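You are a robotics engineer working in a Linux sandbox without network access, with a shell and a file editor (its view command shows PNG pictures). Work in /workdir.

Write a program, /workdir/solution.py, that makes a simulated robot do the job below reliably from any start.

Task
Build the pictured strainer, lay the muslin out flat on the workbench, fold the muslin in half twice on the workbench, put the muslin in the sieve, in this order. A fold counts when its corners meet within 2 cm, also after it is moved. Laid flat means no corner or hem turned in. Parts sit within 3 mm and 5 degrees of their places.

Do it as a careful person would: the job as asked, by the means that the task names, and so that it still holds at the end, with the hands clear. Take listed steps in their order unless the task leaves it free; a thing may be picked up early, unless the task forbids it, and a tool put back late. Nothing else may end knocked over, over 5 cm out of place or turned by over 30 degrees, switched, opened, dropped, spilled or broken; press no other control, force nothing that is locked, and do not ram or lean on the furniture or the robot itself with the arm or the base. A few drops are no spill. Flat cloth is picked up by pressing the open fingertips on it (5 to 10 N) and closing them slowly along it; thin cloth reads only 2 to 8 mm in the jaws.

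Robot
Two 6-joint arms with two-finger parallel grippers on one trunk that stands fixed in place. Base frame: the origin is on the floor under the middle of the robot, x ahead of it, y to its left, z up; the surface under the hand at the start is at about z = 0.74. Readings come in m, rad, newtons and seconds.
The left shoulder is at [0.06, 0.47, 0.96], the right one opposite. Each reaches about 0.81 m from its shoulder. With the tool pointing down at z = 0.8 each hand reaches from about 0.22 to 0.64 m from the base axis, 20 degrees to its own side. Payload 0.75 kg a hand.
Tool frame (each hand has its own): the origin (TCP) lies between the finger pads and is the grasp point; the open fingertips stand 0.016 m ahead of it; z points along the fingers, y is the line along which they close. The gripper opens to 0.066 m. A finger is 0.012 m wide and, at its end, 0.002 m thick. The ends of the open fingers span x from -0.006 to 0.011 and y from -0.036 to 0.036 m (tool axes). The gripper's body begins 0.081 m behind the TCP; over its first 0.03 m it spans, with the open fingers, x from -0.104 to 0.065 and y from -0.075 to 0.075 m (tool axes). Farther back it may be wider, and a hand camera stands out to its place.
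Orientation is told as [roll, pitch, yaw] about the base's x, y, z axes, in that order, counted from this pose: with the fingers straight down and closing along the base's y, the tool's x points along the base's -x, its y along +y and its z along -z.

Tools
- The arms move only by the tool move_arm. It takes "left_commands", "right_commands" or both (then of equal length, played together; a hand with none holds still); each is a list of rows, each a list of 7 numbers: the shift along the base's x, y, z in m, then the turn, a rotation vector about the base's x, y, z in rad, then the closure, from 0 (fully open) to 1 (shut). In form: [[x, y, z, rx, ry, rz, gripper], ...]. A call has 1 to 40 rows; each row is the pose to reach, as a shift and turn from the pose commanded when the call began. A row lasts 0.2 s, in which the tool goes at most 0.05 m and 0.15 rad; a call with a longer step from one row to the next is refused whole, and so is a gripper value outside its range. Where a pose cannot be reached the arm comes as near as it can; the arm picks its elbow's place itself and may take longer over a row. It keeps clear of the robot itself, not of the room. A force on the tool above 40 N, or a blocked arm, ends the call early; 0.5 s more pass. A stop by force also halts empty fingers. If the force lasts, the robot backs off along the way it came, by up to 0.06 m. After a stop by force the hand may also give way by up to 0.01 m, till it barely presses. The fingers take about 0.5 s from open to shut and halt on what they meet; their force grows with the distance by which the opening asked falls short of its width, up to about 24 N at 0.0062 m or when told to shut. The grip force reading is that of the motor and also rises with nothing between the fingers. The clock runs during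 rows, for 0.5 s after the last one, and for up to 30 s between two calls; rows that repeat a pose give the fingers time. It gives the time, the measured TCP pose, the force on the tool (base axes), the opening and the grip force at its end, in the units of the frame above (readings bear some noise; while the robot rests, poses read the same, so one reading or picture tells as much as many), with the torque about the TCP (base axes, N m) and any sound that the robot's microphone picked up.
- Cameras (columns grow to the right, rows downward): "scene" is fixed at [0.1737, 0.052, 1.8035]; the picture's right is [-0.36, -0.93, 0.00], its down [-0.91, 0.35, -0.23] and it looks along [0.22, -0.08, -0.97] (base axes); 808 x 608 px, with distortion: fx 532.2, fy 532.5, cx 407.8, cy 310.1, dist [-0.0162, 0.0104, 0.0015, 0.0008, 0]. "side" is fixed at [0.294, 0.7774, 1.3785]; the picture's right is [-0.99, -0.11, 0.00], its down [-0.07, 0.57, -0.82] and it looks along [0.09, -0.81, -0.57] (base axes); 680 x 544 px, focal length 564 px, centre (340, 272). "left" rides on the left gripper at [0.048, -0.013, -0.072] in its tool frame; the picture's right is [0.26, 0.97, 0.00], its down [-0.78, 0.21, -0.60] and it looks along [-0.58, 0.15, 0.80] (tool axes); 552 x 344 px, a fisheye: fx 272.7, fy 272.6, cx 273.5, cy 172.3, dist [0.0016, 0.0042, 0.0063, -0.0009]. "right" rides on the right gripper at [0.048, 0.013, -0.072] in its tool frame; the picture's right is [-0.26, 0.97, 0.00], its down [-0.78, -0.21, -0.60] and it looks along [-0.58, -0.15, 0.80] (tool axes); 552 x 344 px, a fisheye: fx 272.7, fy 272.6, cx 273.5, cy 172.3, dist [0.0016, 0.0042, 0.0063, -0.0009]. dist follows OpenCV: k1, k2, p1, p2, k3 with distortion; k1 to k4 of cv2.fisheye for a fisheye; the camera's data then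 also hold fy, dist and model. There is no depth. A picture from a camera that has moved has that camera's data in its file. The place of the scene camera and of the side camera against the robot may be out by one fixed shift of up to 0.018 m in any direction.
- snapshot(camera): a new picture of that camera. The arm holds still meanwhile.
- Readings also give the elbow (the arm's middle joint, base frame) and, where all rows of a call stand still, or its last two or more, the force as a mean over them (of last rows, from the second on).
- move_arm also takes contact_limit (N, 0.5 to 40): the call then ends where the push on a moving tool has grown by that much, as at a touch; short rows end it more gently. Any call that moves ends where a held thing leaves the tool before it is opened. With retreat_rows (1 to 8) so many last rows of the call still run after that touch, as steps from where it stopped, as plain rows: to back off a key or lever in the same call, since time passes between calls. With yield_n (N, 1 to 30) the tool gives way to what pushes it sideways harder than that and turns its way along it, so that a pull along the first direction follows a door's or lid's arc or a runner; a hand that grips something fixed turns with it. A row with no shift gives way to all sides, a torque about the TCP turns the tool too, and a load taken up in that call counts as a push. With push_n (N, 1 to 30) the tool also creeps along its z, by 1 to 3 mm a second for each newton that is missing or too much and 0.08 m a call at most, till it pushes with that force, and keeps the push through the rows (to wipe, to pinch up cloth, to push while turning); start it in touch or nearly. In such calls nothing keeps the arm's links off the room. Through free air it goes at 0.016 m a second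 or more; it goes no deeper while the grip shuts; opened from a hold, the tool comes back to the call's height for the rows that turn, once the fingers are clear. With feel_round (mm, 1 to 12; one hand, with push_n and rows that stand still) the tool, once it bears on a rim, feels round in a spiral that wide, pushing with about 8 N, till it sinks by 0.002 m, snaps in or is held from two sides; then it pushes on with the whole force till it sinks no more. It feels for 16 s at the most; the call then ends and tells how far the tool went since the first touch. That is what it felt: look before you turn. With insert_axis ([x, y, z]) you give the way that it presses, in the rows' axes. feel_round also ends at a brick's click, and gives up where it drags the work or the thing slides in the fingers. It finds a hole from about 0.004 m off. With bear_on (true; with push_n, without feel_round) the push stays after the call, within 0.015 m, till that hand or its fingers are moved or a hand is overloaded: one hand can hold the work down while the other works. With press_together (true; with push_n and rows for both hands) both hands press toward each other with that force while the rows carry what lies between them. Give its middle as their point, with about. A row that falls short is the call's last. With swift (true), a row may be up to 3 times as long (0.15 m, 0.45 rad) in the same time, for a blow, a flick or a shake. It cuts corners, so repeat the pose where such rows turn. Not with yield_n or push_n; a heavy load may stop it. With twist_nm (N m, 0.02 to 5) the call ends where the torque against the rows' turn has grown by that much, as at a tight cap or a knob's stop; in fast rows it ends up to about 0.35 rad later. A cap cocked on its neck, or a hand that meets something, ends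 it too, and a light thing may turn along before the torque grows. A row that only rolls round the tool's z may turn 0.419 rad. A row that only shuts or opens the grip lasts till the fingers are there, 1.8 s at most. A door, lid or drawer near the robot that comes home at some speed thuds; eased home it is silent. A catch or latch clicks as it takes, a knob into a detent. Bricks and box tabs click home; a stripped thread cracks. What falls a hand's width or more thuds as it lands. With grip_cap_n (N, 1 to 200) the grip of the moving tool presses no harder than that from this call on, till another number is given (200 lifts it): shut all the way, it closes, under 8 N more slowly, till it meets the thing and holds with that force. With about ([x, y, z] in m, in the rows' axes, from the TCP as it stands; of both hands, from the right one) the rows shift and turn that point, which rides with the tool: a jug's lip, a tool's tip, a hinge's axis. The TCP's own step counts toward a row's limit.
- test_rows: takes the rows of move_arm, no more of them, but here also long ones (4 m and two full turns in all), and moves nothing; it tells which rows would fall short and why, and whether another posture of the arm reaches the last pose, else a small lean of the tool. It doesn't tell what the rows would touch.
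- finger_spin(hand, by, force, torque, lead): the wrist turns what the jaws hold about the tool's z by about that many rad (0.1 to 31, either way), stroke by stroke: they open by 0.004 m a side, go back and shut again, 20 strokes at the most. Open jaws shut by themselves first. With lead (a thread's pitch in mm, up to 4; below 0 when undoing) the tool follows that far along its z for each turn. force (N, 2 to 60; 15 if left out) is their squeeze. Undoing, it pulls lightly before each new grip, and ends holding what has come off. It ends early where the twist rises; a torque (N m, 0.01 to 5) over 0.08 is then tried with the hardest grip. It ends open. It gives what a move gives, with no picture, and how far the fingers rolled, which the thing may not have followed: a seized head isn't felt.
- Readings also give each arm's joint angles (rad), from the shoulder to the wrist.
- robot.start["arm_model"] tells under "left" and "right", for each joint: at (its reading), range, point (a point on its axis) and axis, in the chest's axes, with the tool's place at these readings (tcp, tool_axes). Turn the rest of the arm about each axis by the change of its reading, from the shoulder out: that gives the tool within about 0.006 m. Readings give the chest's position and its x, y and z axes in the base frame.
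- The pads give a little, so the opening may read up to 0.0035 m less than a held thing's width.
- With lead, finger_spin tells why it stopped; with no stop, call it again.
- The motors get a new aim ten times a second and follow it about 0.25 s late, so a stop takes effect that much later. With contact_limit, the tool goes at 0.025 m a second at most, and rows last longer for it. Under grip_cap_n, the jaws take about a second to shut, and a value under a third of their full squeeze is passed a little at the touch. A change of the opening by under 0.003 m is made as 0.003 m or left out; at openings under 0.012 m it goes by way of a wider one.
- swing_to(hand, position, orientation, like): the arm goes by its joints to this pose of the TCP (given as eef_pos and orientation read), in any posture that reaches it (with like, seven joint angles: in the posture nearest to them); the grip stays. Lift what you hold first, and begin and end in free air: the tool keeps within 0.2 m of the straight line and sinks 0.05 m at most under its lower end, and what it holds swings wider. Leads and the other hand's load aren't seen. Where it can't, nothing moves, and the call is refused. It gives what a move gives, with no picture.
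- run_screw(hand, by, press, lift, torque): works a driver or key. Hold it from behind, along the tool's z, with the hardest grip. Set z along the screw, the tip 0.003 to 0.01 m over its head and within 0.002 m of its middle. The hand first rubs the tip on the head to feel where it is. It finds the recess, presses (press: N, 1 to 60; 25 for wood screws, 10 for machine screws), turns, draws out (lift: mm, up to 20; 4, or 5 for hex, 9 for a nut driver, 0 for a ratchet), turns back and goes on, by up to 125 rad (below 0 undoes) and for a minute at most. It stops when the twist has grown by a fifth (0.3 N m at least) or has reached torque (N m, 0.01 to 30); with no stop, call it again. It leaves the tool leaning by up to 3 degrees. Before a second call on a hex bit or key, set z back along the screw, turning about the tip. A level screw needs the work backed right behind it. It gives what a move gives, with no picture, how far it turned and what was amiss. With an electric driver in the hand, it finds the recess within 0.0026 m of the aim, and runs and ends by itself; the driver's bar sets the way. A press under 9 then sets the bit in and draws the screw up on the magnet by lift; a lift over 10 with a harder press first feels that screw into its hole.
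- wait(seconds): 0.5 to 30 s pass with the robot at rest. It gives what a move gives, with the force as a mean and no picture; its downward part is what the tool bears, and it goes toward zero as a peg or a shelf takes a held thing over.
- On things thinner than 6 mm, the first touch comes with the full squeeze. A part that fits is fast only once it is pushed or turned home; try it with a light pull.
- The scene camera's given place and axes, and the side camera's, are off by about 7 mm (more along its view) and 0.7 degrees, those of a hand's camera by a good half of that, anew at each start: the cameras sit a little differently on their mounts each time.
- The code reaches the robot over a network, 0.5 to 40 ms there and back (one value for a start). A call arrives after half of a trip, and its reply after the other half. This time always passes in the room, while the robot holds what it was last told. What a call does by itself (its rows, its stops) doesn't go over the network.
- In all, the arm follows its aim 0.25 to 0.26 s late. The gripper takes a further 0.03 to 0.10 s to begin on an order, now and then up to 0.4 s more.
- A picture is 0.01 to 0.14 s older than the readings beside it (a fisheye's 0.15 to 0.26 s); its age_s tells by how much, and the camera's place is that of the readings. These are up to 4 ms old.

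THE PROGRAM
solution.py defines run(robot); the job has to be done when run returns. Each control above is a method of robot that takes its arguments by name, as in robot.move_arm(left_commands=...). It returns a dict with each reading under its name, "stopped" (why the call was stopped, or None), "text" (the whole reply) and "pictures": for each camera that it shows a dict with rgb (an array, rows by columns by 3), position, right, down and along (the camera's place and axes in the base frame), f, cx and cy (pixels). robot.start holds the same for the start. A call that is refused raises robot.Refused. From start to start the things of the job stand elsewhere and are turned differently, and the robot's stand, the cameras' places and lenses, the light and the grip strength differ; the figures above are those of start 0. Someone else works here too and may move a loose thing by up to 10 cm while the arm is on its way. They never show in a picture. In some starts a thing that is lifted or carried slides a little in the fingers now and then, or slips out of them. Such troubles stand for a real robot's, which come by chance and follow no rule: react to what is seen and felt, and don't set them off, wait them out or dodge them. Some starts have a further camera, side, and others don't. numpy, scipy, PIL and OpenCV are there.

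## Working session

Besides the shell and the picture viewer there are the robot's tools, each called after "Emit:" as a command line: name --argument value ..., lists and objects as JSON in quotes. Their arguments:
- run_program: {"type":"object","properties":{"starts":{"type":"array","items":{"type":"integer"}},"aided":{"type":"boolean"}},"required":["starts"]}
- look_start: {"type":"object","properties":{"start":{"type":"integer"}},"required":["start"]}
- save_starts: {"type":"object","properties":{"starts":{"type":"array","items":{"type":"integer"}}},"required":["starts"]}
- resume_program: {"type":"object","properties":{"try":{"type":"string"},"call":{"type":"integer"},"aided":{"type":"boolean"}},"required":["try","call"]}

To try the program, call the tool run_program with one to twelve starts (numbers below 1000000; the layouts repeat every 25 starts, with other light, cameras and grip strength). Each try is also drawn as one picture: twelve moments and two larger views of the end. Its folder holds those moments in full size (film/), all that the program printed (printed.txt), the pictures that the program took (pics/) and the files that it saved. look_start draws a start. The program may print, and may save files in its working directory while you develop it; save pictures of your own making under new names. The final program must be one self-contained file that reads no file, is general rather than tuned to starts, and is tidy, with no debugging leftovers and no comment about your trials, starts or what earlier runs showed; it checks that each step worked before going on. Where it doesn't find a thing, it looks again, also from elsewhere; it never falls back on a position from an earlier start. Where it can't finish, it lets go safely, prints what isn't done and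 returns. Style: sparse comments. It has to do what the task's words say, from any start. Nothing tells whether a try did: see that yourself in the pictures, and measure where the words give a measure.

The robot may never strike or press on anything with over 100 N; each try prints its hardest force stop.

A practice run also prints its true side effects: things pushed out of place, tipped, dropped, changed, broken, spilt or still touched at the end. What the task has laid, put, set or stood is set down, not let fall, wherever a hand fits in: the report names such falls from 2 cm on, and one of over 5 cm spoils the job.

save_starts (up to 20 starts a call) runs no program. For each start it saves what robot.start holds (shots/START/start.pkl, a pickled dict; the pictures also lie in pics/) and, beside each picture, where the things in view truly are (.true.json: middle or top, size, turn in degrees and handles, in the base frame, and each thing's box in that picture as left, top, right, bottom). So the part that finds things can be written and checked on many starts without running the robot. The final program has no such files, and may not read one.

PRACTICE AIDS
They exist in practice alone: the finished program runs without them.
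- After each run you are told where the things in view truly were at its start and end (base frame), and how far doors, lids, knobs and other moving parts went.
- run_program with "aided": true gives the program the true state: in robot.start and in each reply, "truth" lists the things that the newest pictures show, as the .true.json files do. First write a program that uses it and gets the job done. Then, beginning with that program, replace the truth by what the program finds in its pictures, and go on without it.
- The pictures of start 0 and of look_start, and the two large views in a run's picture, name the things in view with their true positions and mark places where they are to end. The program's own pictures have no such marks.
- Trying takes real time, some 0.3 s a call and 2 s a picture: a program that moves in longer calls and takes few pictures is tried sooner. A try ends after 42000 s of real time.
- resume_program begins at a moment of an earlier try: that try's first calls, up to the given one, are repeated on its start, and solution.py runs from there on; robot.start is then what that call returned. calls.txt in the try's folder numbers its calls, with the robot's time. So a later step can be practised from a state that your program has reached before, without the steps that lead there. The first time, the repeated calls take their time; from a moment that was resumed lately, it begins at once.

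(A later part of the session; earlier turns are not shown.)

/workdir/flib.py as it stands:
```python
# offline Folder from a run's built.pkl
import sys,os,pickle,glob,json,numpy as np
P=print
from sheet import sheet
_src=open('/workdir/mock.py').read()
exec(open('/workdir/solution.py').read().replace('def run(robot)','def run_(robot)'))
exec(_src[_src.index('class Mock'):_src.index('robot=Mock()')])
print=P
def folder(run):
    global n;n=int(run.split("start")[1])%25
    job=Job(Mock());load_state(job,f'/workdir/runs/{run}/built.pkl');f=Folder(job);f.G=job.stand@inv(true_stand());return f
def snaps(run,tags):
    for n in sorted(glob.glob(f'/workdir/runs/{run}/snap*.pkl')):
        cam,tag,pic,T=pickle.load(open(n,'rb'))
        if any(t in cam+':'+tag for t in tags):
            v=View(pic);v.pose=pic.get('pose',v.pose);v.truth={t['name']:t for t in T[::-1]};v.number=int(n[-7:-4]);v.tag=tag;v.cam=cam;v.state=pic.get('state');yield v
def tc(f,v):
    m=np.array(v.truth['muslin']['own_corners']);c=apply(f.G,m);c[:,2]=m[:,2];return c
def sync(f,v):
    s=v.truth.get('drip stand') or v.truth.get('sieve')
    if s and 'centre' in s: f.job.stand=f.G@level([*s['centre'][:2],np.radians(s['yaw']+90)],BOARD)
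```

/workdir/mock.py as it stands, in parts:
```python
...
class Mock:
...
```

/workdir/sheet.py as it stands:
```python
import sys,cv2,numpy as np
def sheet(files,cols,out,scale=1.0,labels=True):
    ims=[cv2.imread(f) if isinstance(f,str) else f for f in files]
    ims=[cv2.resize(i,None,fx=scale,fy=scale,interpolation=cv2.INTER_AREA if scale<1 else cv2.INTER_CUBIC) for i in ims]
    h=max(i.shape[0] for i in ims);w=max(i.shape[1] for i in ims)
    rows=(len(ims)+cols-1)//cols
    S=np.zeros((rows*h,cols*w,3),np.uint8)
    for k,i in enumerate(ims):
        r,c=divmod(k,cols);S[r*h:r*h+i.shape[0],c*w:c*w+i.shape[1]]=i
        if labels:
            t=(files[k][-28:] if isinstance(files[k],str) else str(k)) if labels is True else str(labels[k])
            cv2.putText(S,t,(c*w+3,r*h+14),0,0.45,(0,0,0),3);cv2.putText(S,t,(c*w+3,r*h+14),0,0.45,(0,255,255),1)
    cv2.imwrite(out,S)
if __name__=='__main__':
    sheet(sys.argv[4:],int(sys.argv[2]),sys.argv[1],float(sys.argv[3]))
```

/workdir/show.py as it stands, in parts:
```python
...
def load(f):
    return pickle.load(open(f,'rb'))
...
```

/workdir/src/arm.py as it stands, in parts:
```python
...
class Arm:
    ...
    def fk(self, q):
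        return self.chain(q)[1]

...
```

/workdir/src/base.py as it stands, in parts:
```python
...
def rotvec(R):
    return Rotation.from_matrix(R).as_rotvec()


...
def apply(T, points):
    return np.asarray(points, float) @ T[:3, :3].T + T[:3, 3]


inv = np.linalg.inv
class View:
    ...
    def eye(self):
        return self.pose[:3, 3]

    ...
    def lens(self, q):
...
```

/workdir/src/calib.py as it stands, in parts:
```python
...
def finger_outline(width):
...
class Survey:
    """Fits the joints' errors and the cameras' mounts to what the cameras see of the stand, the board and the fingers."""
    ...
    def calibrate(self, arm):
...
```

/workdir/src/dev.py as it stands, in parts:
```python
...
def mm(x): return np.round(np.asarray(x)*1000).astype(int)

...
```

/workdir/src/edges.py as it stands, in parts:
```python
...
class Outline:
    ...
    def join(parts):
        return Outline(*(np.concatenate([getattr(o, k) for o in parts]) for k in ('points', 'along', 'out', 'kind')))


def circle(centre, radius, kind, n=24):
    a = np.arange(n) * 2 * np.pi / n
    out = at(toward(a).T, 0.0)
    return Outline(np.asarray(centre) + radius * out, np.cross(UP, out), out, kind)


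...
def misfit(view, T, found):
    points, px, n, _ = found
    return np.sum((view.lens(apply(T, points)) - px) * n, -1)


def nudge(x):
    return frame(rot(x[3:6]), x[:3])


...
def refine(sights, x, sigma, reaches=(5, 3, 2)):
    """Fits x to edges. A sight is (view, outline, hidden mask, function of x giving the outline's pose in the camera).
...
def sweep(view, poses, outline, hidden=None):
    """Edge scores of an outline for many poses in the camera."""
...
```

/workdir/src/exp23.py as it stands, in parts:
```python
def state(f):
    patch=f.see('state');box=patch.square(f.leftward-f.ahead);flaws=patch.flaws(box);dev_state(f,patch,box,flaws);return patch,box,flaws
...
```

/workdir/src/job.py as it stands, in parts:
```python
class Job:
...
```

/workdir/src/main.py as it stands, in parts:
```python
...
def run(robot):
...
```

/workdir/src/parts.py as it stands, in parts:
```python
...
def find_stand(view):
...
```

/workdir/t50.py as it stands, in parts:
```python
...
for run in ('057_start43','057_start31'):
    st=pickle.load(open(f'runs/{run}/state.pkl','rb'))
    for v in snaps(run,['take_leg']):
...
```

```bash
cd /workdir && cat > t81.py <<'E'
from flib import *
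ims=[];lab=[]
for r in sorted(glob.glob('runs/*/state.pkl')):
    d=pickle.load(open(r,'rb'));run=r.split('/')[1]
    print(run,*[f"{k[0]} {((m-n)[:3,3]*1000).round(1)} {np.degrees(rotvec(m[:3,:3]@n[:3,:3].T)).round(1)} {np.degrees(e[3:]).round(1)}" for k,(e,m,n) in d['arms'].items()])
    if run[:3]=='076' and run[-2:] in('41','27','28','44'):
      for k in 'left','right':
        v=list(snaps(run,[k+':observe']))[2];m=d['arms'][k][1]
        im=cv2.resize(np.uint8(np.clip(255*(v.rgb[...,::-1]/255.)**.6,0,255)),None,fx=2,fy=2)
        for p in v.lens(apply(inv(m),finger_outline(.066).points)): cv2.circle(im,(int(2*p[0]+.5),int(2*p[1]+.5)),1,(0,255,0),-1)
        ims.append(im[180:480,200:900]);lab.append(run+k)
sheet(ims,2,'v/a.png',1.0,lab)
E
python3 t81.py
```

```text
008_start0 l [-2.5  4.   4.1] [-0.4  0.7 -0.6] [-2.3  1.2  0.3] r [-7.7 -1.4 -0.6] [-0.5 -0.   0.4] [ 0.4  1.4 -1.2]
008_start2 l [-3.  -1.6  2.3] [ 0.1  0.1 -0.5] [-1.4  1.7 -1.5] r [-2.6 -0.8  1.1] [-0.1 -0.3  0.4] [ 0.1 -0.6 -2. ]
008_start3 l [-6.7  4.7 -0.1] [ 0.6 -0.1 -0.2] [0.8 2.  0.9] r [-2.3 -0.3 -1.5] [-0.3 -0.5  0.5] [-6.2 -1.3 -3.6]
008_start7 l [-3.6  0.8  7.6] [ 0.3  0.6 -0.7] [-1.4 -0.1 -3.5] r [-4.6 -2.8  3.4] [-0.2 -0.   0.2] [-2.3 -1.7  2.4]
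009_start0 l [-2.3  4.2  4.2] [-0.3  0.5 -0.5] [-2.3  1.2  0.2] r [-7.7 -1.3 -0.4] [-0.5 -0.   0.4] [ 0.4  1.3 -1.4]
009_start3 l [-6.7  4.8 -0.1] [ 0.7 -0.2 -0.1] [0.9 2.  0.9] r [-2.5 -0.5 -1.7] [-0.4 -0.2  0.5] [-6.1 -1.5 -3.6]
010_start0 l [-2.3  4.2  4.1] [-0.3  0.6 -0.6] [-2.2  1.2  0.2] r [-7.8 -1.1 -0.5] [-0.3  0.1  0.4] [ 0.5  1.4 -1.4]
010_start3 l [-6.7  4.7 -0. ] [ 0.6 -0.1 -0.2] [0.9 2.  1. ] r [-2.5 -0.3 -1.7] [-0.3 -0.3  0.5] [-6.1 -1.4 -3.7]
011_start0 l [-2.3  4.1  4.2] [-0.4  0.5 -0.6] [-2.3  1.4  0.3] r [-7.6 -1.3 -0.5] [-0.5 -0.1  0.4] [ 0.4  1.6 -1.3]
011_start3 l [-6.7  4.2  0.1] [ 0.3 -0.2 -0.3] [0.9 2.4 0.9] r [-2.6 -0.3 -1.8] [-0.3 -0.2  0.5] [-6.1 -1.5 -3.8]
013_start0 l [0.4 4.5 1.3] [-0.2  0.4 -0.4] [-2.3  1.2  0.5] r [-5.  -1.4 -3.4] [-0.5 -0.2  0.4] [ 0.4  1.5 -1.1]
013_start1 l [-2.6 -0.7  1.1] [ 0.2 -0.1 -0.4] [-1.5 -0.7 -3.1] r [-0.2  2.8 -3.7] [-0.4 -0.3  0.4] [ 1.6 -1.   1.9]
013_start11 l [-3.7 -0.9  3.9] [ 0.1 -0.1 -0.6] [-3.  -0.8 -2.1] r [ 2.7  0.6 -8.8] [ 0.  -0.5  0.3] [ 2.8 -1.  -1.2]
013_start14 l [ 7.   1.3 -0.5] [ 0.2  0.3 -0.2] [ 0.3 -0.4  3. ] r [ 1.6 -1.4 -6.9] [-0.5 -0.   0.3] [ 0.3 -0.1  1.6]
013_start16 l [-4.6  1.2  5.2] [ 0.   0.1 -0.9] [ 5.5 -0.3  4.9] r [ 3.   1.2 -7.9] [-0.1 -0.5  0.2] [ 2.2 -1.1 -3.7]
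013_start2 l [-0.4 -1.6 -0.6] [ 0.2  0.  -0.5] [-1.5  1.7 -1.8] r [-0.1 -0.9 -2.1] [-0.2 -0.2  0.3] [ 0.2 -1.  -2.1]
013_start20 l [-3.   0.9  0.2] [-0.1  0.  -0.1] [-0.2 -2.3  0.4] r [ 6.6 -4.9 -9.3] [-0.4 -0.5  0.5] [ 1.8  0.4 -0.4]
013_start22 l [ 4.6 -5.  -5.2] [ 0.6 -0.2 -0.7] [-2.   1.4 -2.1] r [ 1.1 -0.6 -7.6] [-0.   0.3  0.5] [ 0.4  3.2 -4. ]
013_start3 l [-4.   4.6 -3. ] [ 0.5 -0.3 -0.1] [0.9 2.2 0.7] r [ 0.4 -0.4 -4.5] [-0.3 -0.5  0.4] [-6.1 -1.4 -3.6]
013_start5 l [ 2.9 -3.8 -0.1] [ 0.4  0.3 -0.5] [-1.7 -0.3 -2.1] r [ 2.1 -3.2 -3.3] [-0.1 -0.3  0.3] [-2.4 -2.3 -2. ]
013_start7 l [-0.6  1.7  4.8] [ 0.7  0.2 -0.3] [-1.2 -0.3 -3.8] r [-1.9 -3.   0.6] [-0.3 -0.1  0.1] [-2.1 -1.8  2.3]
013_start9 l [ 8.3 -2.4 -2.1] [ 0.6  0.1 -0.4] [4.7 1.3 0.8] r [ 1.1 -4.2 -2.4] [-0.5 -0.1  0.3] [ 1.9  1.3 -0.8]
015_start47 l [ 0.7 -1.5  0.8] [-0.3 -0.1 -0.6] [-2.   1.3 -2. ] r [  4.9   1.  -12.5] [-0.1 -0.1  0.4] [ 0.1  3.3 -3.8]
015_start72 l [-0.4 -1.3  0.7] [-0.3  0.3 -0.5] [-2.   1.6 -2. ] r [ 3.3  1.4 -8.4] [-0.   0.1  0.6] [ 0.2  3.4 -3.7]
015_start97 l [ 0.1  1.9 -0.7] [-0.1  0.4 -0.3] [-1.9  1.4 -2. ] r [ 1.8  6.2 -7.5] [-0.1 -0.   0.4] [ 0.2  3.4 -3.9]
017_start0 l [0.6 4.5 1.2] [-0.2  0.3 -0.4] [-2.2  1.3  0. ] r [-5.  -1.5 -3.4] [-0.5 -0.2  0.3] [ 0.4  1.4 -1.2]
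017_start1 l [-2.7 -0.5  1.1] [ 0.3 -0.1 -0.4] [-1.5 -0.8 -2.8] r [-0.4  3.  -3.8] [-0.2 -0.2  0.4] [ 1.6 -0.7  2.1]
017_start2 l [-0.4 -1.1 -0.8] [ 0.4  0.1 -0.4] [-1.4  1.6 -1.9] r [ 0.2 -1.8 -2.1] [-0.6 -0.4  0.1] [-0.2 -0.7 -2. ]
017_start3 l [-4.2  4.9 -3.1] [ 0.7 -0.1 -0.1] [0.9 2.1 0.7] r [ 0.4 -0.3 -4.3] [-0.3 -0.6  0.4] [-6.  -1.3 -3.9]
018_start1 l [-2.6 -0.9  1.2] [ 0.1 -0.2 -0.5] [-1.7 -0.7 -2.8] r [-0.1  2.6 -3.7] [-0.4 -0.4  0.3] [ 1.6 -1.   2. ]
018_start10 l [ 1.7 -1.3  0.6] [ 0.4 -0.4 -0.3] [-3.6 -1.3 -0.5] r [-1.5  1.3 -5.8] [-0.1 -0.2  0.6] [ 3.3 -1.1 -2.4]
018_start14 l [ 7.1  1.4 -0.6] [ 0.2  0.3 -0.2] [ 0.3 -0.3  2.7] r [ 1.5 -1.8 -7.1] [-0.7  0.1  0.2] [0.2 0.2 1.2]
018_start16 l [-4.8  1.4  5.1] [ 0.1  0.3 -0.9] [ 5.6 -0.4  4.5] r [ 2.4  0.5 -8.5] [-0.5 -0.   0. ] [ 2.4 -1.5 -3.7]
018_start4 l [-1.7 -1.7  2.2] [ 0.3 -0.3 -0.6] [ 4.  -2.8 -3.8] r [-3.  -0.4 -4.5] [-0.2 -0.6  0.1] [-2.2 -0.  -1.8]
018_start6 l [ 2.7  0.1 -1.7] [-0.4 -0.5 -0.5] [ 1.7 -0.6 -0.7] r [ 0.7 -3.  -1.6] [ 0.3 -0.1  0.5] [1.7 1.8 1. ]
018_start8 l [ 5.3 -0.7 -3.1] [-0.1  0.3 -1.3] [-0.6 -1.4  1.7] r [  7.6   2.7 -10.6] [ 0.1 -0.8  0.6] [-0.3 -0.8 -0.5]
018_start9 l [ 8.4 -2.4 -2.1] [ 0.6  0.1 -0.4] [4.8 1.3 0.9] r [ 1.2 -4.1 -2.4] [-0.5 -0.1  0.4] [ 1.9  1.3 -0.6]
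022_start11 l [-3.9 -1.1  3.8] [ 0.   0.  -0.7] [-3.1 -1.  -2. ] r [ 2.1  0.2 -9.2] [-0.2 -0.1  0.2] [ 2.7 -1.5 -1. ]
022_start13 l [2.5 1.4 1.1] [ 0.3 -0.2 -0.6] [0.7 2.2 3.8] r [-4.3  1.1  4.6] [-0.2 -0.3  0.5] [ 1.  -0.4  2.8]
022_start16 l [-4.7  1.2  5.3] [ 0.1  0.2 -0.9] [ 5.5 -0.5  4.7] r [ 2.8  0.9 -8.2] [-0.3 -0.3  0.1] [ 2.2 -1.5 -3.5]
022_start21 l [-2.7  0.8  0.7] [-0.3  0.  -0.4] [-0.3 -0.1 -3.4] r [-3.1 -0.3 -2.2] [-0.2 -0.   0.3] [ 1.6 -1.3 -6. ]
022_start24 l [-5.4  0.7  7.5] [ 0.5 -0.4 -0.6] [-0.9 -1.   0.9] r [-1.   0.8  0.4] [ 0.  -0.5  0.8] [-2.2 -0.3  2.4]
022_start4 l [-1.7 -1.7  1.9] [ 0.3 -0.3 -0.6] [ 4.  -2.8 -3.7] r [-3.1 -0.2 -4.5] [-0.  -0.5  0.2] [-2.1 -0.2 -1.6]
022_start5 l [ 3.  -4.1  0.2] [ 0.2  0.1 -0.5] [-1.7 -0.1 -2.2] r [ 1.6 -4.3 -3.8] [-0.7  0.2  0. ] [-2.4 -2.8 -1.7]
022_start8 l [ 5.9 -0.7 -4.2] [-0.3  0.2 -1.1] [-0.6 -1.2  1.4] r [  7.5   2.5 -10.6] [ 0.  -0.7  0.6] [-0.3 -0.8 -0.5]
025_start0 l [0.4 4.4 1.3] [-0.3  0.4 -0.5] [-2.2  1.3  0.2] r [-4.9 -1.4 -3.4] [-0.5 -0.3  0.3] [ 0.4  1.4 -1.2]
025_start1 l [-3.  -1.3  1.1] [-0.1  0.1 -0.5] [-1.8 -0.7 -3.1] r [-0.1  2.8 -3.9] [-0.3 -0.4  0.4] [ 1.8 -1.   2. ]
025_start10 l [ 1.8 -1.5  0.7] [ 0.3 -0.5 -0.4] [-3.7 -1.3 -0.6] r [-1.6  1.2 -6.1] [-0.2 -0.1  0.6] [ 3.4 -1.3 -2.7]
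025_start11 l [-3.8 -0.7  3.7] [ 0.3  0.  -0.5] [-3.  -0.9 -2.3] r [ 1.9 -0.1 -9.2] [-0.4  0.1  0.1] [ 2.9 -1.9 -1. ]
025_start2 l [-0.3 -1.2 -0.7] [ 0.3  0.  -0.4] [-1.4  1.7 -1.7] r [ 0.1 -1.1 -2. ] [-0.3 -0.4  0.3] [ 0.  -0.7 -1.8]
025_start3 l [-4.1  4.8 -3.1] [ 0.6 -0.2 -0.1] [0.9 2.1 0.6] r [ 0.3 -0.4 -4.4] [-0.3 -0.5  0.4] [-6.1 -1.4 -3.7]
025_start4 l [-1.5 -1.8  2.2] [ 0.2 -0.5 -0.6] [ 4.1 -2.7 -3.8] r [-3.1 -0.5 -4.6] [-0.2 -0.5  0.1] [-2.2 -0.1 -1.8]
025_start7 l [-0.7  1.3  4.8] [ 0.5  0.3 -0.5] [-1.3 -0.1 -3.8] r [-1.8 -3.3  0.7] [-0.5 -0.3  0.1] [-2.4 -1.6  2.3]
028_start1 l [-2.5 -0.7  1.1] [ 0.2 -0.2 -0.4] [-1.6 -0.8 -2.7] r [-0.2  2.7 -3.7] [-0.4 -0.4  0.4] [ 1.6 -0.8  2.1]
028_start10 l [ 1.5 -1.4  0.7] [ 0.3 -0.3 -0.4] [-3.5 -1.1 -0.6] r [-1.8  1.  -6.1] [-0.3 -0.   0.5] [ 3.4 -1.2 -2.7]
028_start12 l [ 2.7 -3.1 -3.7] [-0.2 -0.1 -0.4] [0.6 1.7 0.1] r [ 4.4 -0.5 -3.3] [-0.4 -0.3  0.1] [ 0.8  1.7 -3.7]
028_start3 l [-4.1  5.  -3.2] [ 0.8 -0.3 -0.1] [0.9 1.9 0.8] r [ 0.2 -0.4 -4.4] [-0.3 -0.5  0.4] [-6.1 -1.5 -3.7]
028_start4 l [-1.8 -1.5  2. ] [ 0.4 -0.2 -0.6] [ 4.  -2.9 -3.9] r [-3.2 -0.2 -4.7] [-0.1 -0.4  0.2] [-2.1 -0.1 -1.9]
028_start6 l [ 2.8  0.6 -1.8] [-0.1 -0.5 -0.4] [ 1.7 -0.8 -0.6] r [ 0.7 -3.3 -1.7] [ 0.2 -0.1  0.4] [1.7 1.7 0.9]
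028_start7 l [-0.6  1.3  4.9] [ 0.5  0.2 -0.5] [-1.3 -0.2 -3.7] r [-2.  -2.9  0.6] [-0.3 -0.1  0.2] [-2.2 -1.7  2.2]
028_start8 l [ 5.7 -0.5 -4.1] [-0.1  0.2 -1.1] [-0.7 -1.3  1.3] r [  7.4   2.5 -10.6] [ 0.1 -0.7  0.6] [-0.3 -0.9 -0.9]
029_start1 l [-2.6 -1.1  1.2] [-0.  -0.2 -0.5] [-1.6 -0.6 -3.1] r [ 0.1  2.8 -3.5] [-0.3 -0.6  0.4] [ 1.7 -0.8  1.9]
029_start13 l [2.3 1.2 0.7] [ 0.2  0.1 -0.7] [0.7 2.1 3.9] r [-4.   1.3  4.8] [-0.  -0.6  0.5] [ 0.8 -0.4  2.8]
029_start15 l [ 6.4 -2.2 -8.2] [-0.1  0.4 -0.3] [0.1 2.2 3.3] r [-1.1 -0.5 -4.1] [-0.4 -0.2 -0.1] [ 3.   1.2 -1.1]
029_start17 l [-0.8 -1.1  5.6] [ 0.5 -0.1 -0.3] [ 1.1  1.2 -0. ] r [-0.5 -6.9 -5.2] [-0.3 -0.5  0.1] [ 1.6  0.3 -0.9]
029_start18 l [ 0.6 -4.8 -1.7] [-0.2  0.1 -0.6] [-1.4  0.9  2.3] r [ 4.7 -2.  -9.8] [-0.8 -0.5  0.2] [-4.6 -1.3  0.9]
029_start3 l [-4.2  4.8 -3.2] [ 0.6 -0.2 -0.1] [0.8 2.1 0.6] r [ 0.4 -0.8 -4.6] [-0.6 -0.6  0.3] [-6.1 -1.3 -3.7]
029_start4 l [-1.7 -1.8  2.1] [ 0.2 -0.3 -0.7] [ 4.  -2.8 -4. ] r [-3.  -0.9 -4.7] [-0.5 -0.6  0. ] [-2.3 -0.3 -1.8]
029_start9 l [ 8.7 -2.2 -2.1] [ 0.6 -0.1 -0.3] [4.8 1.2 0.5] r [ 1.2 -4.1 -2.3] [-0.5 -0.1  0.4] [ 2.2  1.3 -0.8]
030_start13 l [2.6 1.5 0.8] [ 0.4 -0.2 -0.6] [0.8 1.8 4. ] r [-4.3  1.5  4.9] [ 0.1 -0.3  0.6] [ 1.1 -0.2  2.8]
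030_start15 l [ 6.6 -2.  -8.3] [ 0.1  0.3 -0.2] [0.  2.2 3.1] r [-1.  -0.6 -4. ] [-0.5 -0.3 -0.1] [ 3.2  1.  -1.3]
030_start17 l [-0.7 -1.   5.7] [ 0.5 -0.2 -0.3] [1.  1.  0.2] r [-0.6 -7.  -5.3] [-0.4 -0.5  0.1] [ 1.6 -0.1 -0.9]
030_start18 l [ 0.9 -4.6 -1.9] [-0.2 -0.1 -0.5] [-1.5  0.8  2.4] r [ 4.5 -1.9 -9.7] [-0.7 -0.5  0.2] [-4.5 -1.2  1. ]
030_start19 l [ 4.8 -3.  -1.9] [ 0.5  0.1 -0.6] [-0.5 -3.3  2. ] r [-0.6 -0.8 -2.1] [-0.4 -0.2  0.5] [-8.9  1.4 -0.5]
030_start4 l [-1.8 -1.8  2.2] [ 0.2 -0.2 -0.6] [ 4.  -2.8 -3.8] r [-2.8 -0.1 -4.4] [-0.  -0.8  0.2] [-2.1 -0.  -1.7]
031_start0 l [0.6 4.5 1.2] [-0.2  0.3 -0.4] [-2.3  1.2  0.1] r [-5.2 -1.2 -3.5] [-0.4 -0.1  0.4] [ 0.5  1.5 -1.3]
031_start1 l [-2.7 -1.   1.1] [ 0.  -0.1 -0.5] [-1.6 -0.7 -3.1] r [-0.1  2.7 -3.8] [-0.4 -0.4  0.4] [ 1.7 -0.8  1.8]
031_start14 l [ 6.9  1.4 -0.6] [ 0.2  0.4 -0.2] [ 0.3 -0.5  3. ] r [ 1.4 -1.1 -7. ] [-0.3  0.1  0.4] [ 0.4 -0.   1.5]
031_start2 l [-0.3 -1.3 -0.8] [ 0.3  0.  -0.4] [-1.4  1.6 -1.6] r [ 0.4 -1.  -1.8] [-0.2 -0.6  0.3] [-0.1 -0.5 -1.9]
031_start20 l [-3.2  0.9 -0. ] [-0.1  0.2 -0.1] [-0.3 -2.2  0.2] r [ 6.6 -5.2 -9.4] [-0.6 -0.5  0.4] [ 1.7  0.3 -0.1]
031_start4 l [-1.7 -1.8  2.2] [ 0.2 -0.3 -0.7] [ 3.9 -2.9 -3.7] r [-3.  -0.7 -4.6] [-0.3 -0.6  0.1] [-2.2 -0.3 -1.5]
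031_start5 l [ 2.8 -4.2  0.1] [ 0.2  0.3 -0.6] [-1.8 -0.2 -2. ] r [ 2.  -3.3 -3.5] [-0.1 -0.2  0.2] [-2.5 -2.4 -2.1]
031_start7 l [-0.7  1.2  5. ] [ 0.4  0.3 -0.5] [-1.4 -0.2 -3.5] r [-2.1 -3.   0.6] [-0.3 -0.   0.1] [-2.4 -1.7  2.4]
046_start0 l [0.2 4.3 1.2] [-0.3  0.5 -0.5] [-2.3  1.2  0.1] r [-4.9 -1.5 -3.4] [-0.6 -0.3  0.3] [ 0.4  1.4 -1.3]
046_start1 l [-2.7 -1.2  1.2] [-0.1 -0.1 -0.5] [-1.8 -0.6 -3.3] r [-0.3  2.6 -3.8] [-0.4 -0.3  0.3] [ 1.8 -1.   1.6]
046_start10 l [ 1.7 -1.5  0.6] [ 0.2 -0.4 -0.4] [-3.6 -1.2 -0.7] r [-1.7  0.9 -6.1] [-0.4 -0.1  0.5] [ 3.5 -1.5 -2.5]
046_start2 l [-0.3 -1.4 -0.7] [ 0.3  0.  -0.4] [-1.4  1.7 -1.8] r [ 0.4 -1.2 -1.9] [-0.3 -0.6  0.2] [ 0.1 -0.7 -2.3]
046_start4 l [-1.8 -1.7  2.1] [ 0.3 -0.3 -0.6] [ 4.  -2.9 -4. ] r [-3.2 -0.7 -4.7] [-0.3 -0.4  0.1] [-2.1 -0.3 -2. ]
046_start9 l [ 8.5 -2.2 -2.1] [ 0.7 -0.  -0.3] [4.9 1.5 0.8] r [ 1.4 -4.3 -2.5] [-0.5 -0.2  0.3] [ 1.9  1.3 -0.8]
048_start0 l [0.5 4.6 1.1] [-0.1  0.3 -0.4] [-2.2  1.3  0.2] r [-4.9 -1.6 -3.4] [-0.6 -0.3  0.3] [ 0.3  1.4 -1.2]
048_start1 l [-2.6 -1.1  1.2] [-0.  -0.1 -0.5] [-1.6 -0.6 -3.3] r [-0.2  2.7 -4. ] [-0.4 -0.3  0.3] [ 1.8 -1.   1.7]
048_start10 l [ 1.7 -1.6  0.7] [ 0.2 -0.4 -0.4] [-3.5 -1.2 -0.7] r [-1.9  1.2 -6.2] [-0.2  0.1  0.6] [ 3.5 -1.4 -2.5]
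048_start2 l [-0.4 -1.5 -0.6] [ 0.2  0.  -0.5] [-1.4  1.7 -1.6] r [ 0.1 -0.7 -1.8] [-0.  -0.5  0.3] [ 0.  -0.8 -2. ]
048_start3 l [-4.2  5.2 -3.2] [ 0.9 -0.2 -0. ] [1.  2.1 0.5] r [ 0.1 -0.5 -4.6] [-0.4 -0.4  0.4] [-6.1 -1.5 -3.8]
048_start4 l [-1.8 -1.8  2. ] [ 0.2 -0.2 -0.6] [ 4.  -2.8 -4. ] r [-3.1 -0.6 -4.7] [-0.3 -0.5  0.1] [-2.1 -0.4 -1.8]
048_start7 l [-0.8  1.1  4.7] [ 0.3  0.4 -0.5] [-1.4 -0.2 -3.7] r [-1.8 -3.1  0.8] [-0.4 -0.3  0.1] [-2.3 -1.7  2.3]
048_start9 l [ 8.6 -2.3 -2.1] [ 0.6 -0.1 -0.4] [4.7 1.2 0.7] r [ 1.  -4.  -2.3] [-0.4  0.   0.4] [ 2.1  1.4 -0.9]
057_start25 l [ 0.3 -0.8  2.5] [-0.  -0.2 -0.7] [-2.3  1.5  0.4] r [ 4.2 -1.9 -8.7] [-0.3 -0.1  0.2] [ 0.3  1.4 -1.3]
057_start26 l [-1.5 -3.5 -0.2] [ 0.7 -0.8 -0.4] [-1.4 -0.6 -2.9] r [ 2.1  1.8 -0.6] [-0.3 -0.3  0.5] [ 1.6 -0.7  2.1]
057_start27 l [ 6.2 -1.5 -3.6] [ 0.5 -0.1 -0.6] [-1.4  1.7 -2.1] r [ 3.5  2.4 -2.2] [-0.7 -0.1  0.5] [ 0.2 -1.1 -2.4]
057_start31 l [-2.5 -2.9 -0.7] [ 0.4 -0.3 -0.2] [ 1.5 -1.1 -0.4] r [ 2.4  4.5 -7. ] [-0.2  0.3  0.3] [1.6 1.6 0.4]
057_start34 l [-1.   0.8 -3.9] [ 0.1 -0.5 -0.1] [4.8 1.3 0.6] r [-0.2 -1.6 -0.6] [-0.8 -0.1  0.5] [ 2.1  1.1 -0.6]
057_start37 l [-0.8 -1.8  0.3] [-0.4 -0.4 -0.4] [ 0.5  1.5 -0.2] r [ 2.7  0.2 -5.5] [-0.3  0.   0.5] [ 0.9  1.8 -3.9]
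057_start40 l [-1.6 -0.8  1.7] [ 0.3  0.3 -0.5] [-0.1  2.1  3. ] r [-2.2 -0.5  0.3] [-0.2 -0.1  0.2] [ 3.1  1.  -1.1]
057_start41 l [  8.5   2.2 -12.5] [-0.6  0.1 -0.1] [ 5.6 -0.5  4.7] r [ 3.3  1.2 -0.7] [-0.9 -0.2  0. ] [ 2.1 -1.6 -3.8]
057_start42 l [ 5.7 -2.2 -8.3] [ 0.3 -0.1 -0.3] [0.9 1.  0.5] r [ 1.1 -3.9 -1.5] [-0.2 -0.5  0.3] [ 1.7  0.3 -1. ]
057_start43 l [ 6.4  1.9 -8.2] [-0.1  0.4 -0.5] [-1.5  0.8  2.4] r [-1.3 -0.9  1.7] [-0.  -0.1  0.5] [-4.4 -1.1  1.1]
057_start45 l [-3.6 -0.2  0.4] [-0.5 -0.6 -0.4] [-0.2 -1.9  0.3] r [-0.4  1.5 -4.9] [ 0.  -0.6  0.4] [ 1.7  0.6 -0.4]
057_start47 l [ 0.8 -1.1  0.9] [-0.1 -0.2 -0.5] [-1.8  1.4 -1.8] r [  5.    1.  -12.5] [-0.  -0.1  0.4] [ 0.2  3.4 -3.5]
076_start27 l [ 6.2 -1.3 -3.7] [ 0.6 -0.1 -0.5] [-1.3  1.8 -1.8] r [ 3.8  2.5 -2.1] [-0.6 -0.4  0.5] [-0.  -0.9 -2.3]
076_start28 l [ 6.6 -6.1 -3.1] [ 0.5  0.3 -0.4] [0.9 2.1 1.3] r [ 0.4 -0.3  0.2] [0.1 0.  0.6] [-6.  -1.2 -3.5]
076_start30 l [ 0.4 -1.6 -0.6] [ 0.  -0.3 -0.7] [-1.7  0.1 -2.4] r [ 0.3  0.3 -5.1] [-0.5 -0.3  0.4] [-2.3 -2.8 -2.1]
076_start33 l [-1.7 -2.9  3.9] [ 0.1  0.2 -0.7] [-0.4 -0.5  0.2] r [-0.  -0.9 -4.4] [-0.3 -0.2  0.6] [-0.5 -0.7 -0.3]
076_start36 l [ 3.7 -3.2  0.8] [ 0.1  0.5 -0.5] [-3.1 -0.9 -2.1] r [-0.4 -2.2 -3.2] [-0.  -0.  -0.2] [ 2.8 -1.4 -1.1]
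076_start39 l [ 3.2  2.6 -6.5] [ 0.1 -0.1 -0.2] [ 0.3 -0.5  2.3] r [ 1.3 -0.8  0.8] [-0.8 -0.1  0.3] [ 0.5 -0.2  1.1]
076_start41 l [ 6.  6. -6.] [-0.6  0.4  1. ] [ 5.4 -0.8  4. ] r [ 3.5  1.3 -0.5] [-0.9 -0.3  0.1] [ 2.1 -1.5 -3.8]
076_start44 l [ 3.5 -1.8  2.7] [ 0.5 -0.3 -0.4] [-0.7 -3.4  2.3] r [-2.7  3.2  3.8] [ 0.  -0.5  0.7] [-8.6  1.5 -0.8]
```

View /workdir/v/a.png

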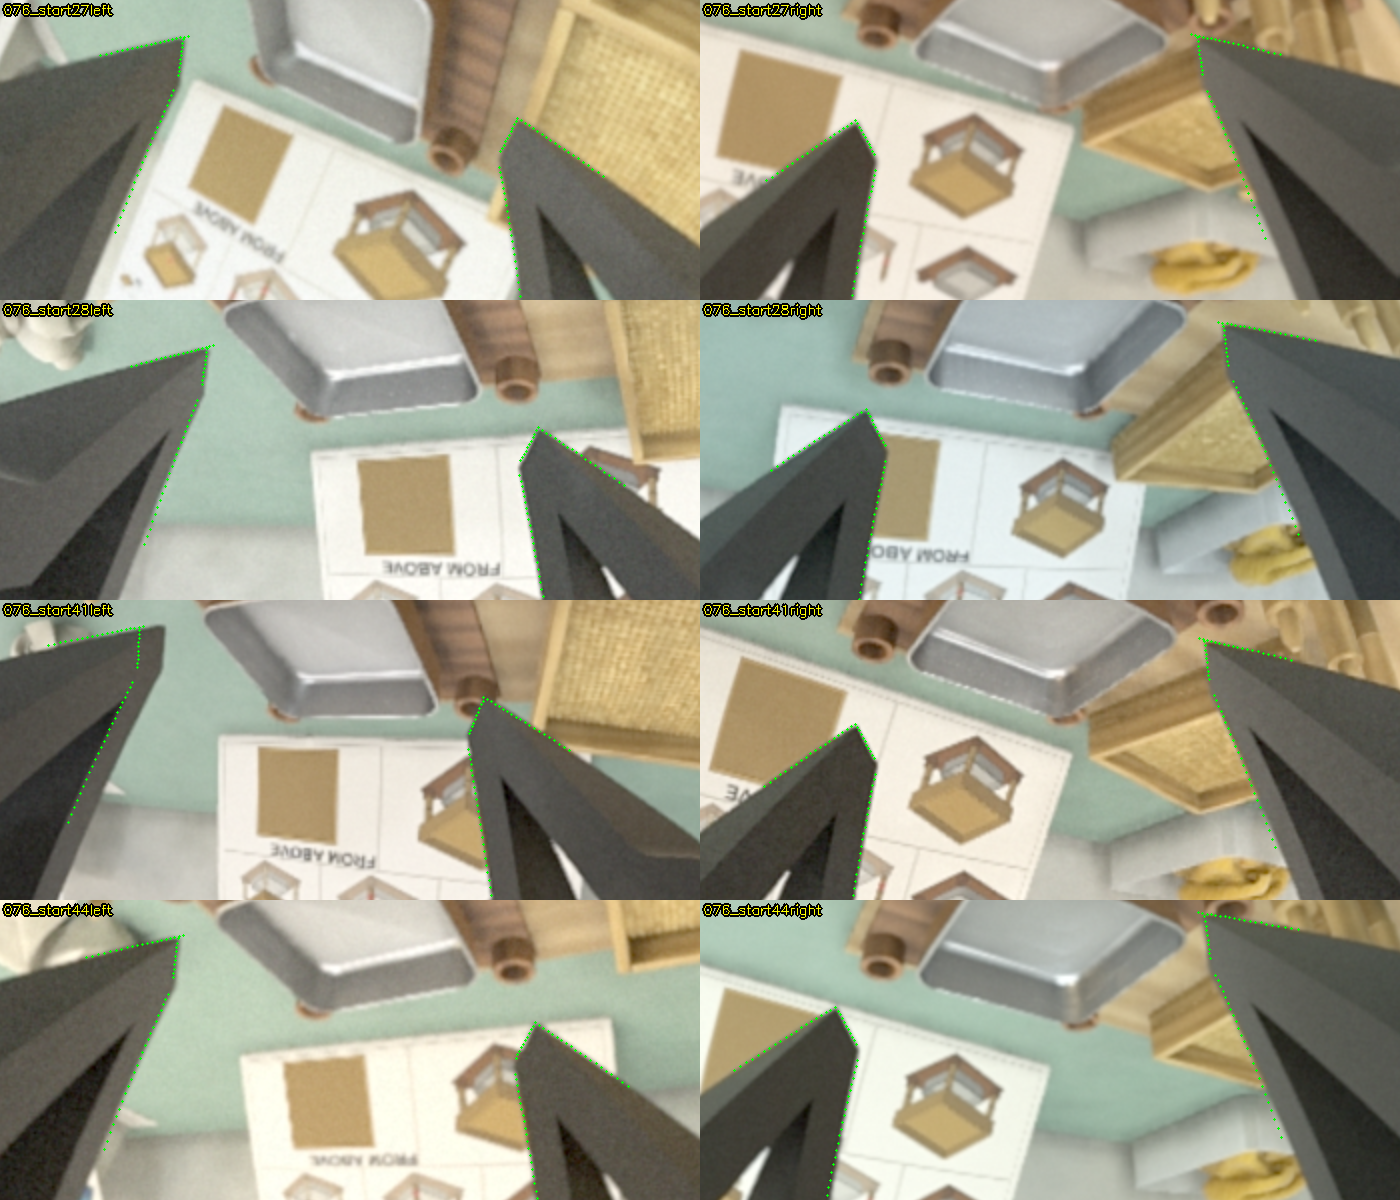

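```bash
cd /workdir && cat > t82.py <<'E'
from flib import *
import time
def see2(views,arm,wide):
    outline, first = finger_outline(.0659), inv(arm)
    steps = np.mgrid[-15:16, -12:13, -22:17:1.5] if wide else np.mgrid[-11:12,-11:12,-11:12:2]
    steps=steps.reshape(3,-1).T/1000
    shifts = np.tile(np.eye(4), (len(steps), 1, 1));shifts[:, :3, 3] = -steps if wide else steps
    P=first@shifts if wide else shifts@first
    first = P[np.argmax(sum(sweep(view, P, outline[::3]) for view in views))]
    sights = [(view, outline, None, lambda x: nudge(x) @ first) for view in views]
    x,_,found=refine(sights, np.zeros(6), [0.003] * 3 + [0.006] * 3, (8, 5, 3, 2))
    m=inv(nudge(x)@first);pts=np.vstack([f[0] for f in found])
    return f"{mm((m-arm)[:3,3])} {np.sum(pts[:,1]>0)/54/len(views):.2f} {np.sum(pts[:,1]<0)/54/len(views):.2f}"
for r in sorted(glob.glob('runs/057*/state.pkl')+glob.glob('runs/076*/state.pkl')):
    d=pickle.load(open(r,'rb'));run=r.split('/')[1];out=[]
    for k in 'left','right':
        V=list(snaps(run,[k+':observe']))[::2]
        if not V: continue
        t=time.time();out+=[see2(V,d['arms'][k][2],w) for w in (0,1)]
    print(run,' | '.join(out),round(time.time()-t,1))
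E
python3 t82.py
```

```text
057_start25 [0 2 2] 0.98 0.96 | [0 2 2] 0.98 0.96 | [ 4 -3 -9] 0.92 0.96 | [ 4 -3 -9] 0.92 0.96 1.4
057_start26 [-2 -1 -1] 1.00 0.98 | [-2 -1 -1] 1.00 0.98 | [ 2  0 -1] 0.96 0.97 | [ 2  0 -1] 0.96 0.97 1.3
057_start27 [ 6  0 -4] 1.00 0.94 | [ 6  1 -4] 1.00 0.94 | [ 4  0 -3] 0.88 1.00 | [ 4  0 -3] 0.87 1.00 1.2
057_start31 [-2  0 -2] 0.95 0.96 | [-2  0 -2] 0.95 0.96 | [ 3  3 -7] 0.76 1.00 | [ 3  3 -7] 0.76 1.00 1.2
057_start34 [-1  2 -4] 0.98 0.90 | [-1  2 -4] 0.98 0.90 | [ 0 -3 -1] 0.89 0.95 | [ 0 -3 -1] 0.88 0.95 1.1
057_start37 [-1  1  0] 0.94 0.98 | [-1  1  0] 0.94 0.98 | [ 2 -2 -6] 0.90 0.94 | [ 2 -1 -6] 0.90 0.94 1.3
057_start40 [-1  2  1] 0.95 0.93 | [-1  2  1] 0.95 0.93 | [-2 -2  0] 0.97 1.00 | [-2 -2  0] 0.97 1.00 1.2
057_start41 [  8   4 -13] 0.91 1.00 | [  8   4 -13] 0.91 1.00 | [ 3  0 -1] 0.97 1.00 | [ 3  0 -1] 0.97 1.00 1.3
057_start42 [ 6  0 -9] 0.90 0.97 | [ 6  0 -9] 0.90 0.97 | [ 1 -5 -2] 0.97 0.97 | [ 1 -5 -2] 0.97 0.97 1.2
057_start43 [ 6  4 -8] 0.92 0.98 | [ 6  4 -8] 0.93 0.98 | [-1 -3  1] 0.93 0.98 | [-1 -3  1] 0.93 0.98 1.2
057_start45 [-4  2  0] 0.98 0.99 | [-4  2  0] 0.98 0.99 | [-1 -1 -6] 0.90 0.96 | [-1 -1 -6] 0.90 0.96 1.2
057_start47 [1 1 0] 0.97 0.98 | [1 1 0] 0.97 0.98 | [  5  -1 -13] 0.84 0.93 | [  5  -1 -13] 0.84 0.93 1.2
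076_start27 [ 6  1 -4] 0.99 0.94 | [ 6  1 -4] 0.99 0.94 | [ 3  0 -3] 0.86 0.99 | [ 3  0 -3] 0.86 0.99 1.1
076_start28 [ 7 -4 -4] 0.96 0.88 | [ 7 -4 -4] 0.96 0.87 | [ 0 -3 -1] 0.98 0.97 | [ 0 -3 -1] 0.98 0.97 1.2
076_start30 [ 0  1 -2] 1.00 0.99 | [ 0  1 -2] 1.00 0.99 | [ 0 -2 -6] 0.90 0.98 | [ 0 -1 -6] 0.90 0.98 1.2
076_start33 [-1  0  3] 1.00 0.99 | [-1  0  3] 1.00 0.99 | [ 0 -3 -5] 0.93 0.94 | [ 0 -3 -5] 0.93 0.94 1.2
076_start36 [ 4 -1  0] 0.99 0.94 | [ 4 -1  0] 0.99 0.94 | [-1 -3 -4] 0.94 0.95 | [-1 -3 -4] 0.94 0.95 1.4
076_start39 [ 3  4 -7] 0.92 0.99 | [ 3  4 -7] 0.92 0.99 | [ 1 -2  0] 0.99 0.98 | [ 1 -2  0] 0.99 0.98 1.4
076_start41 [  8   4 -13] 0.90 0.99 | [  8   4 -13] 0.90 1.00 | [ 3  0 -1] 0.96 0.99 | [ 3  0 -1] 0.96 0.99 1.2
076_start44 [3 0 2] 0.97 0.95 | [3 0 2] 0.97 0.96 | [-3  0  3] 0.94 1.00 | [-3  0  3] 0.94 1.00 1.4
```

```bash
cd /workdir && cat > t83.py <<'E'
from flib import *
import flib
def replay(run,verbose=False):
    flib.n=int(run.split('start')[1])%25;job=Job(Mock());d=pickle.load(open(f'runs/{run}/state.pkl','rb'));rig=job.rig
    scene=next(snaps(run,['scene:']));stand,seen=find_stand(scene)
    for a in rig.arms: a.nominal=a.mount=d['arms'][a.name][2];a.width=.0659
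    s=Survey(rig,scene,stand);rig.go=lambda *a,**k:None
    for arm in rig.arms:
        it=snaps(run,[arm.name+':observe'])
        def look(a=None):
            v=next(it);arm.q=v.state[arm.name]['q'];v.pose=arm.fk(arm.q+arm.errors)@arm.mount;return v
        rig.look=look;k=len(s.sights);ok=s.calibrate(arm)
        print(run,arm.name,ok,((arm.mount-arm.nominal)[:3,3]*1000).round(1),np.degrees(arm.errors[3:]).round(1),*[f'{len(f[0])}:{np.percentile(np.abs(misfit(v,p(s.x),f)),80):.1f}' for v,f,p in s.sights[k:][0 if verbose else -4:] if len(f[0])])
for r in sys.argv[1:]: replay(r,len(sys.argv)<4)
E
python3 t83.py 076_start41 057_start41
```

```text
076_start41 left True [  8.7   2.3 -12.2] [ 5.6 -0.4  5.1] 129:1.1 28:2.4 200:0.7 29:0.5 243:0.5 58:0.7 222:0.8 24:0.6 220:0.5 53:0.9 157:1.1 17:0.4 254:0.9 72:1.1 94:0.5 104:0.5 103:0.6 103:0.7
076_start41 right True [ 3.4  1.3 -0.4] [ 2.1 -1.5 -3.8] 245:0.9 90:1.0 263:0.6 62:0.7 235:0.7 79:0.6 242:0.6 74:0.8 251:1.1 71:0.9 265:0.4 61:0.5 236:1.4 47:1.7 265:1.3 83:1.3 107:0.6 105:0.6 106:0.6 104:0.5
057_start41 left True [  8.4   2.1 -12.4] [ 5.6 -0.5  4.9] 245:0.6 59:0.4 222:0.7 26:0.7 216:0.6 52:1.1 162:1.1 16:0.4 259:1.1 72:1.2 104:0.5 102:0.5 105:0.7
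057_start41 right True [ 3.2  1.2 -0.6] [ 2.1 -1.6 -3.8] 237:0.7 96:0.7 258:0.7 57:0.5 239:0.7 79:0.4 242:0.9 70:0.9 250:0.7 73:1.1 265:0.5 62:0.8 227:0.8 39:1.0 263:0.5 78:0.9 107:0.6 105:0.6 107:0.6 106:0.5
```

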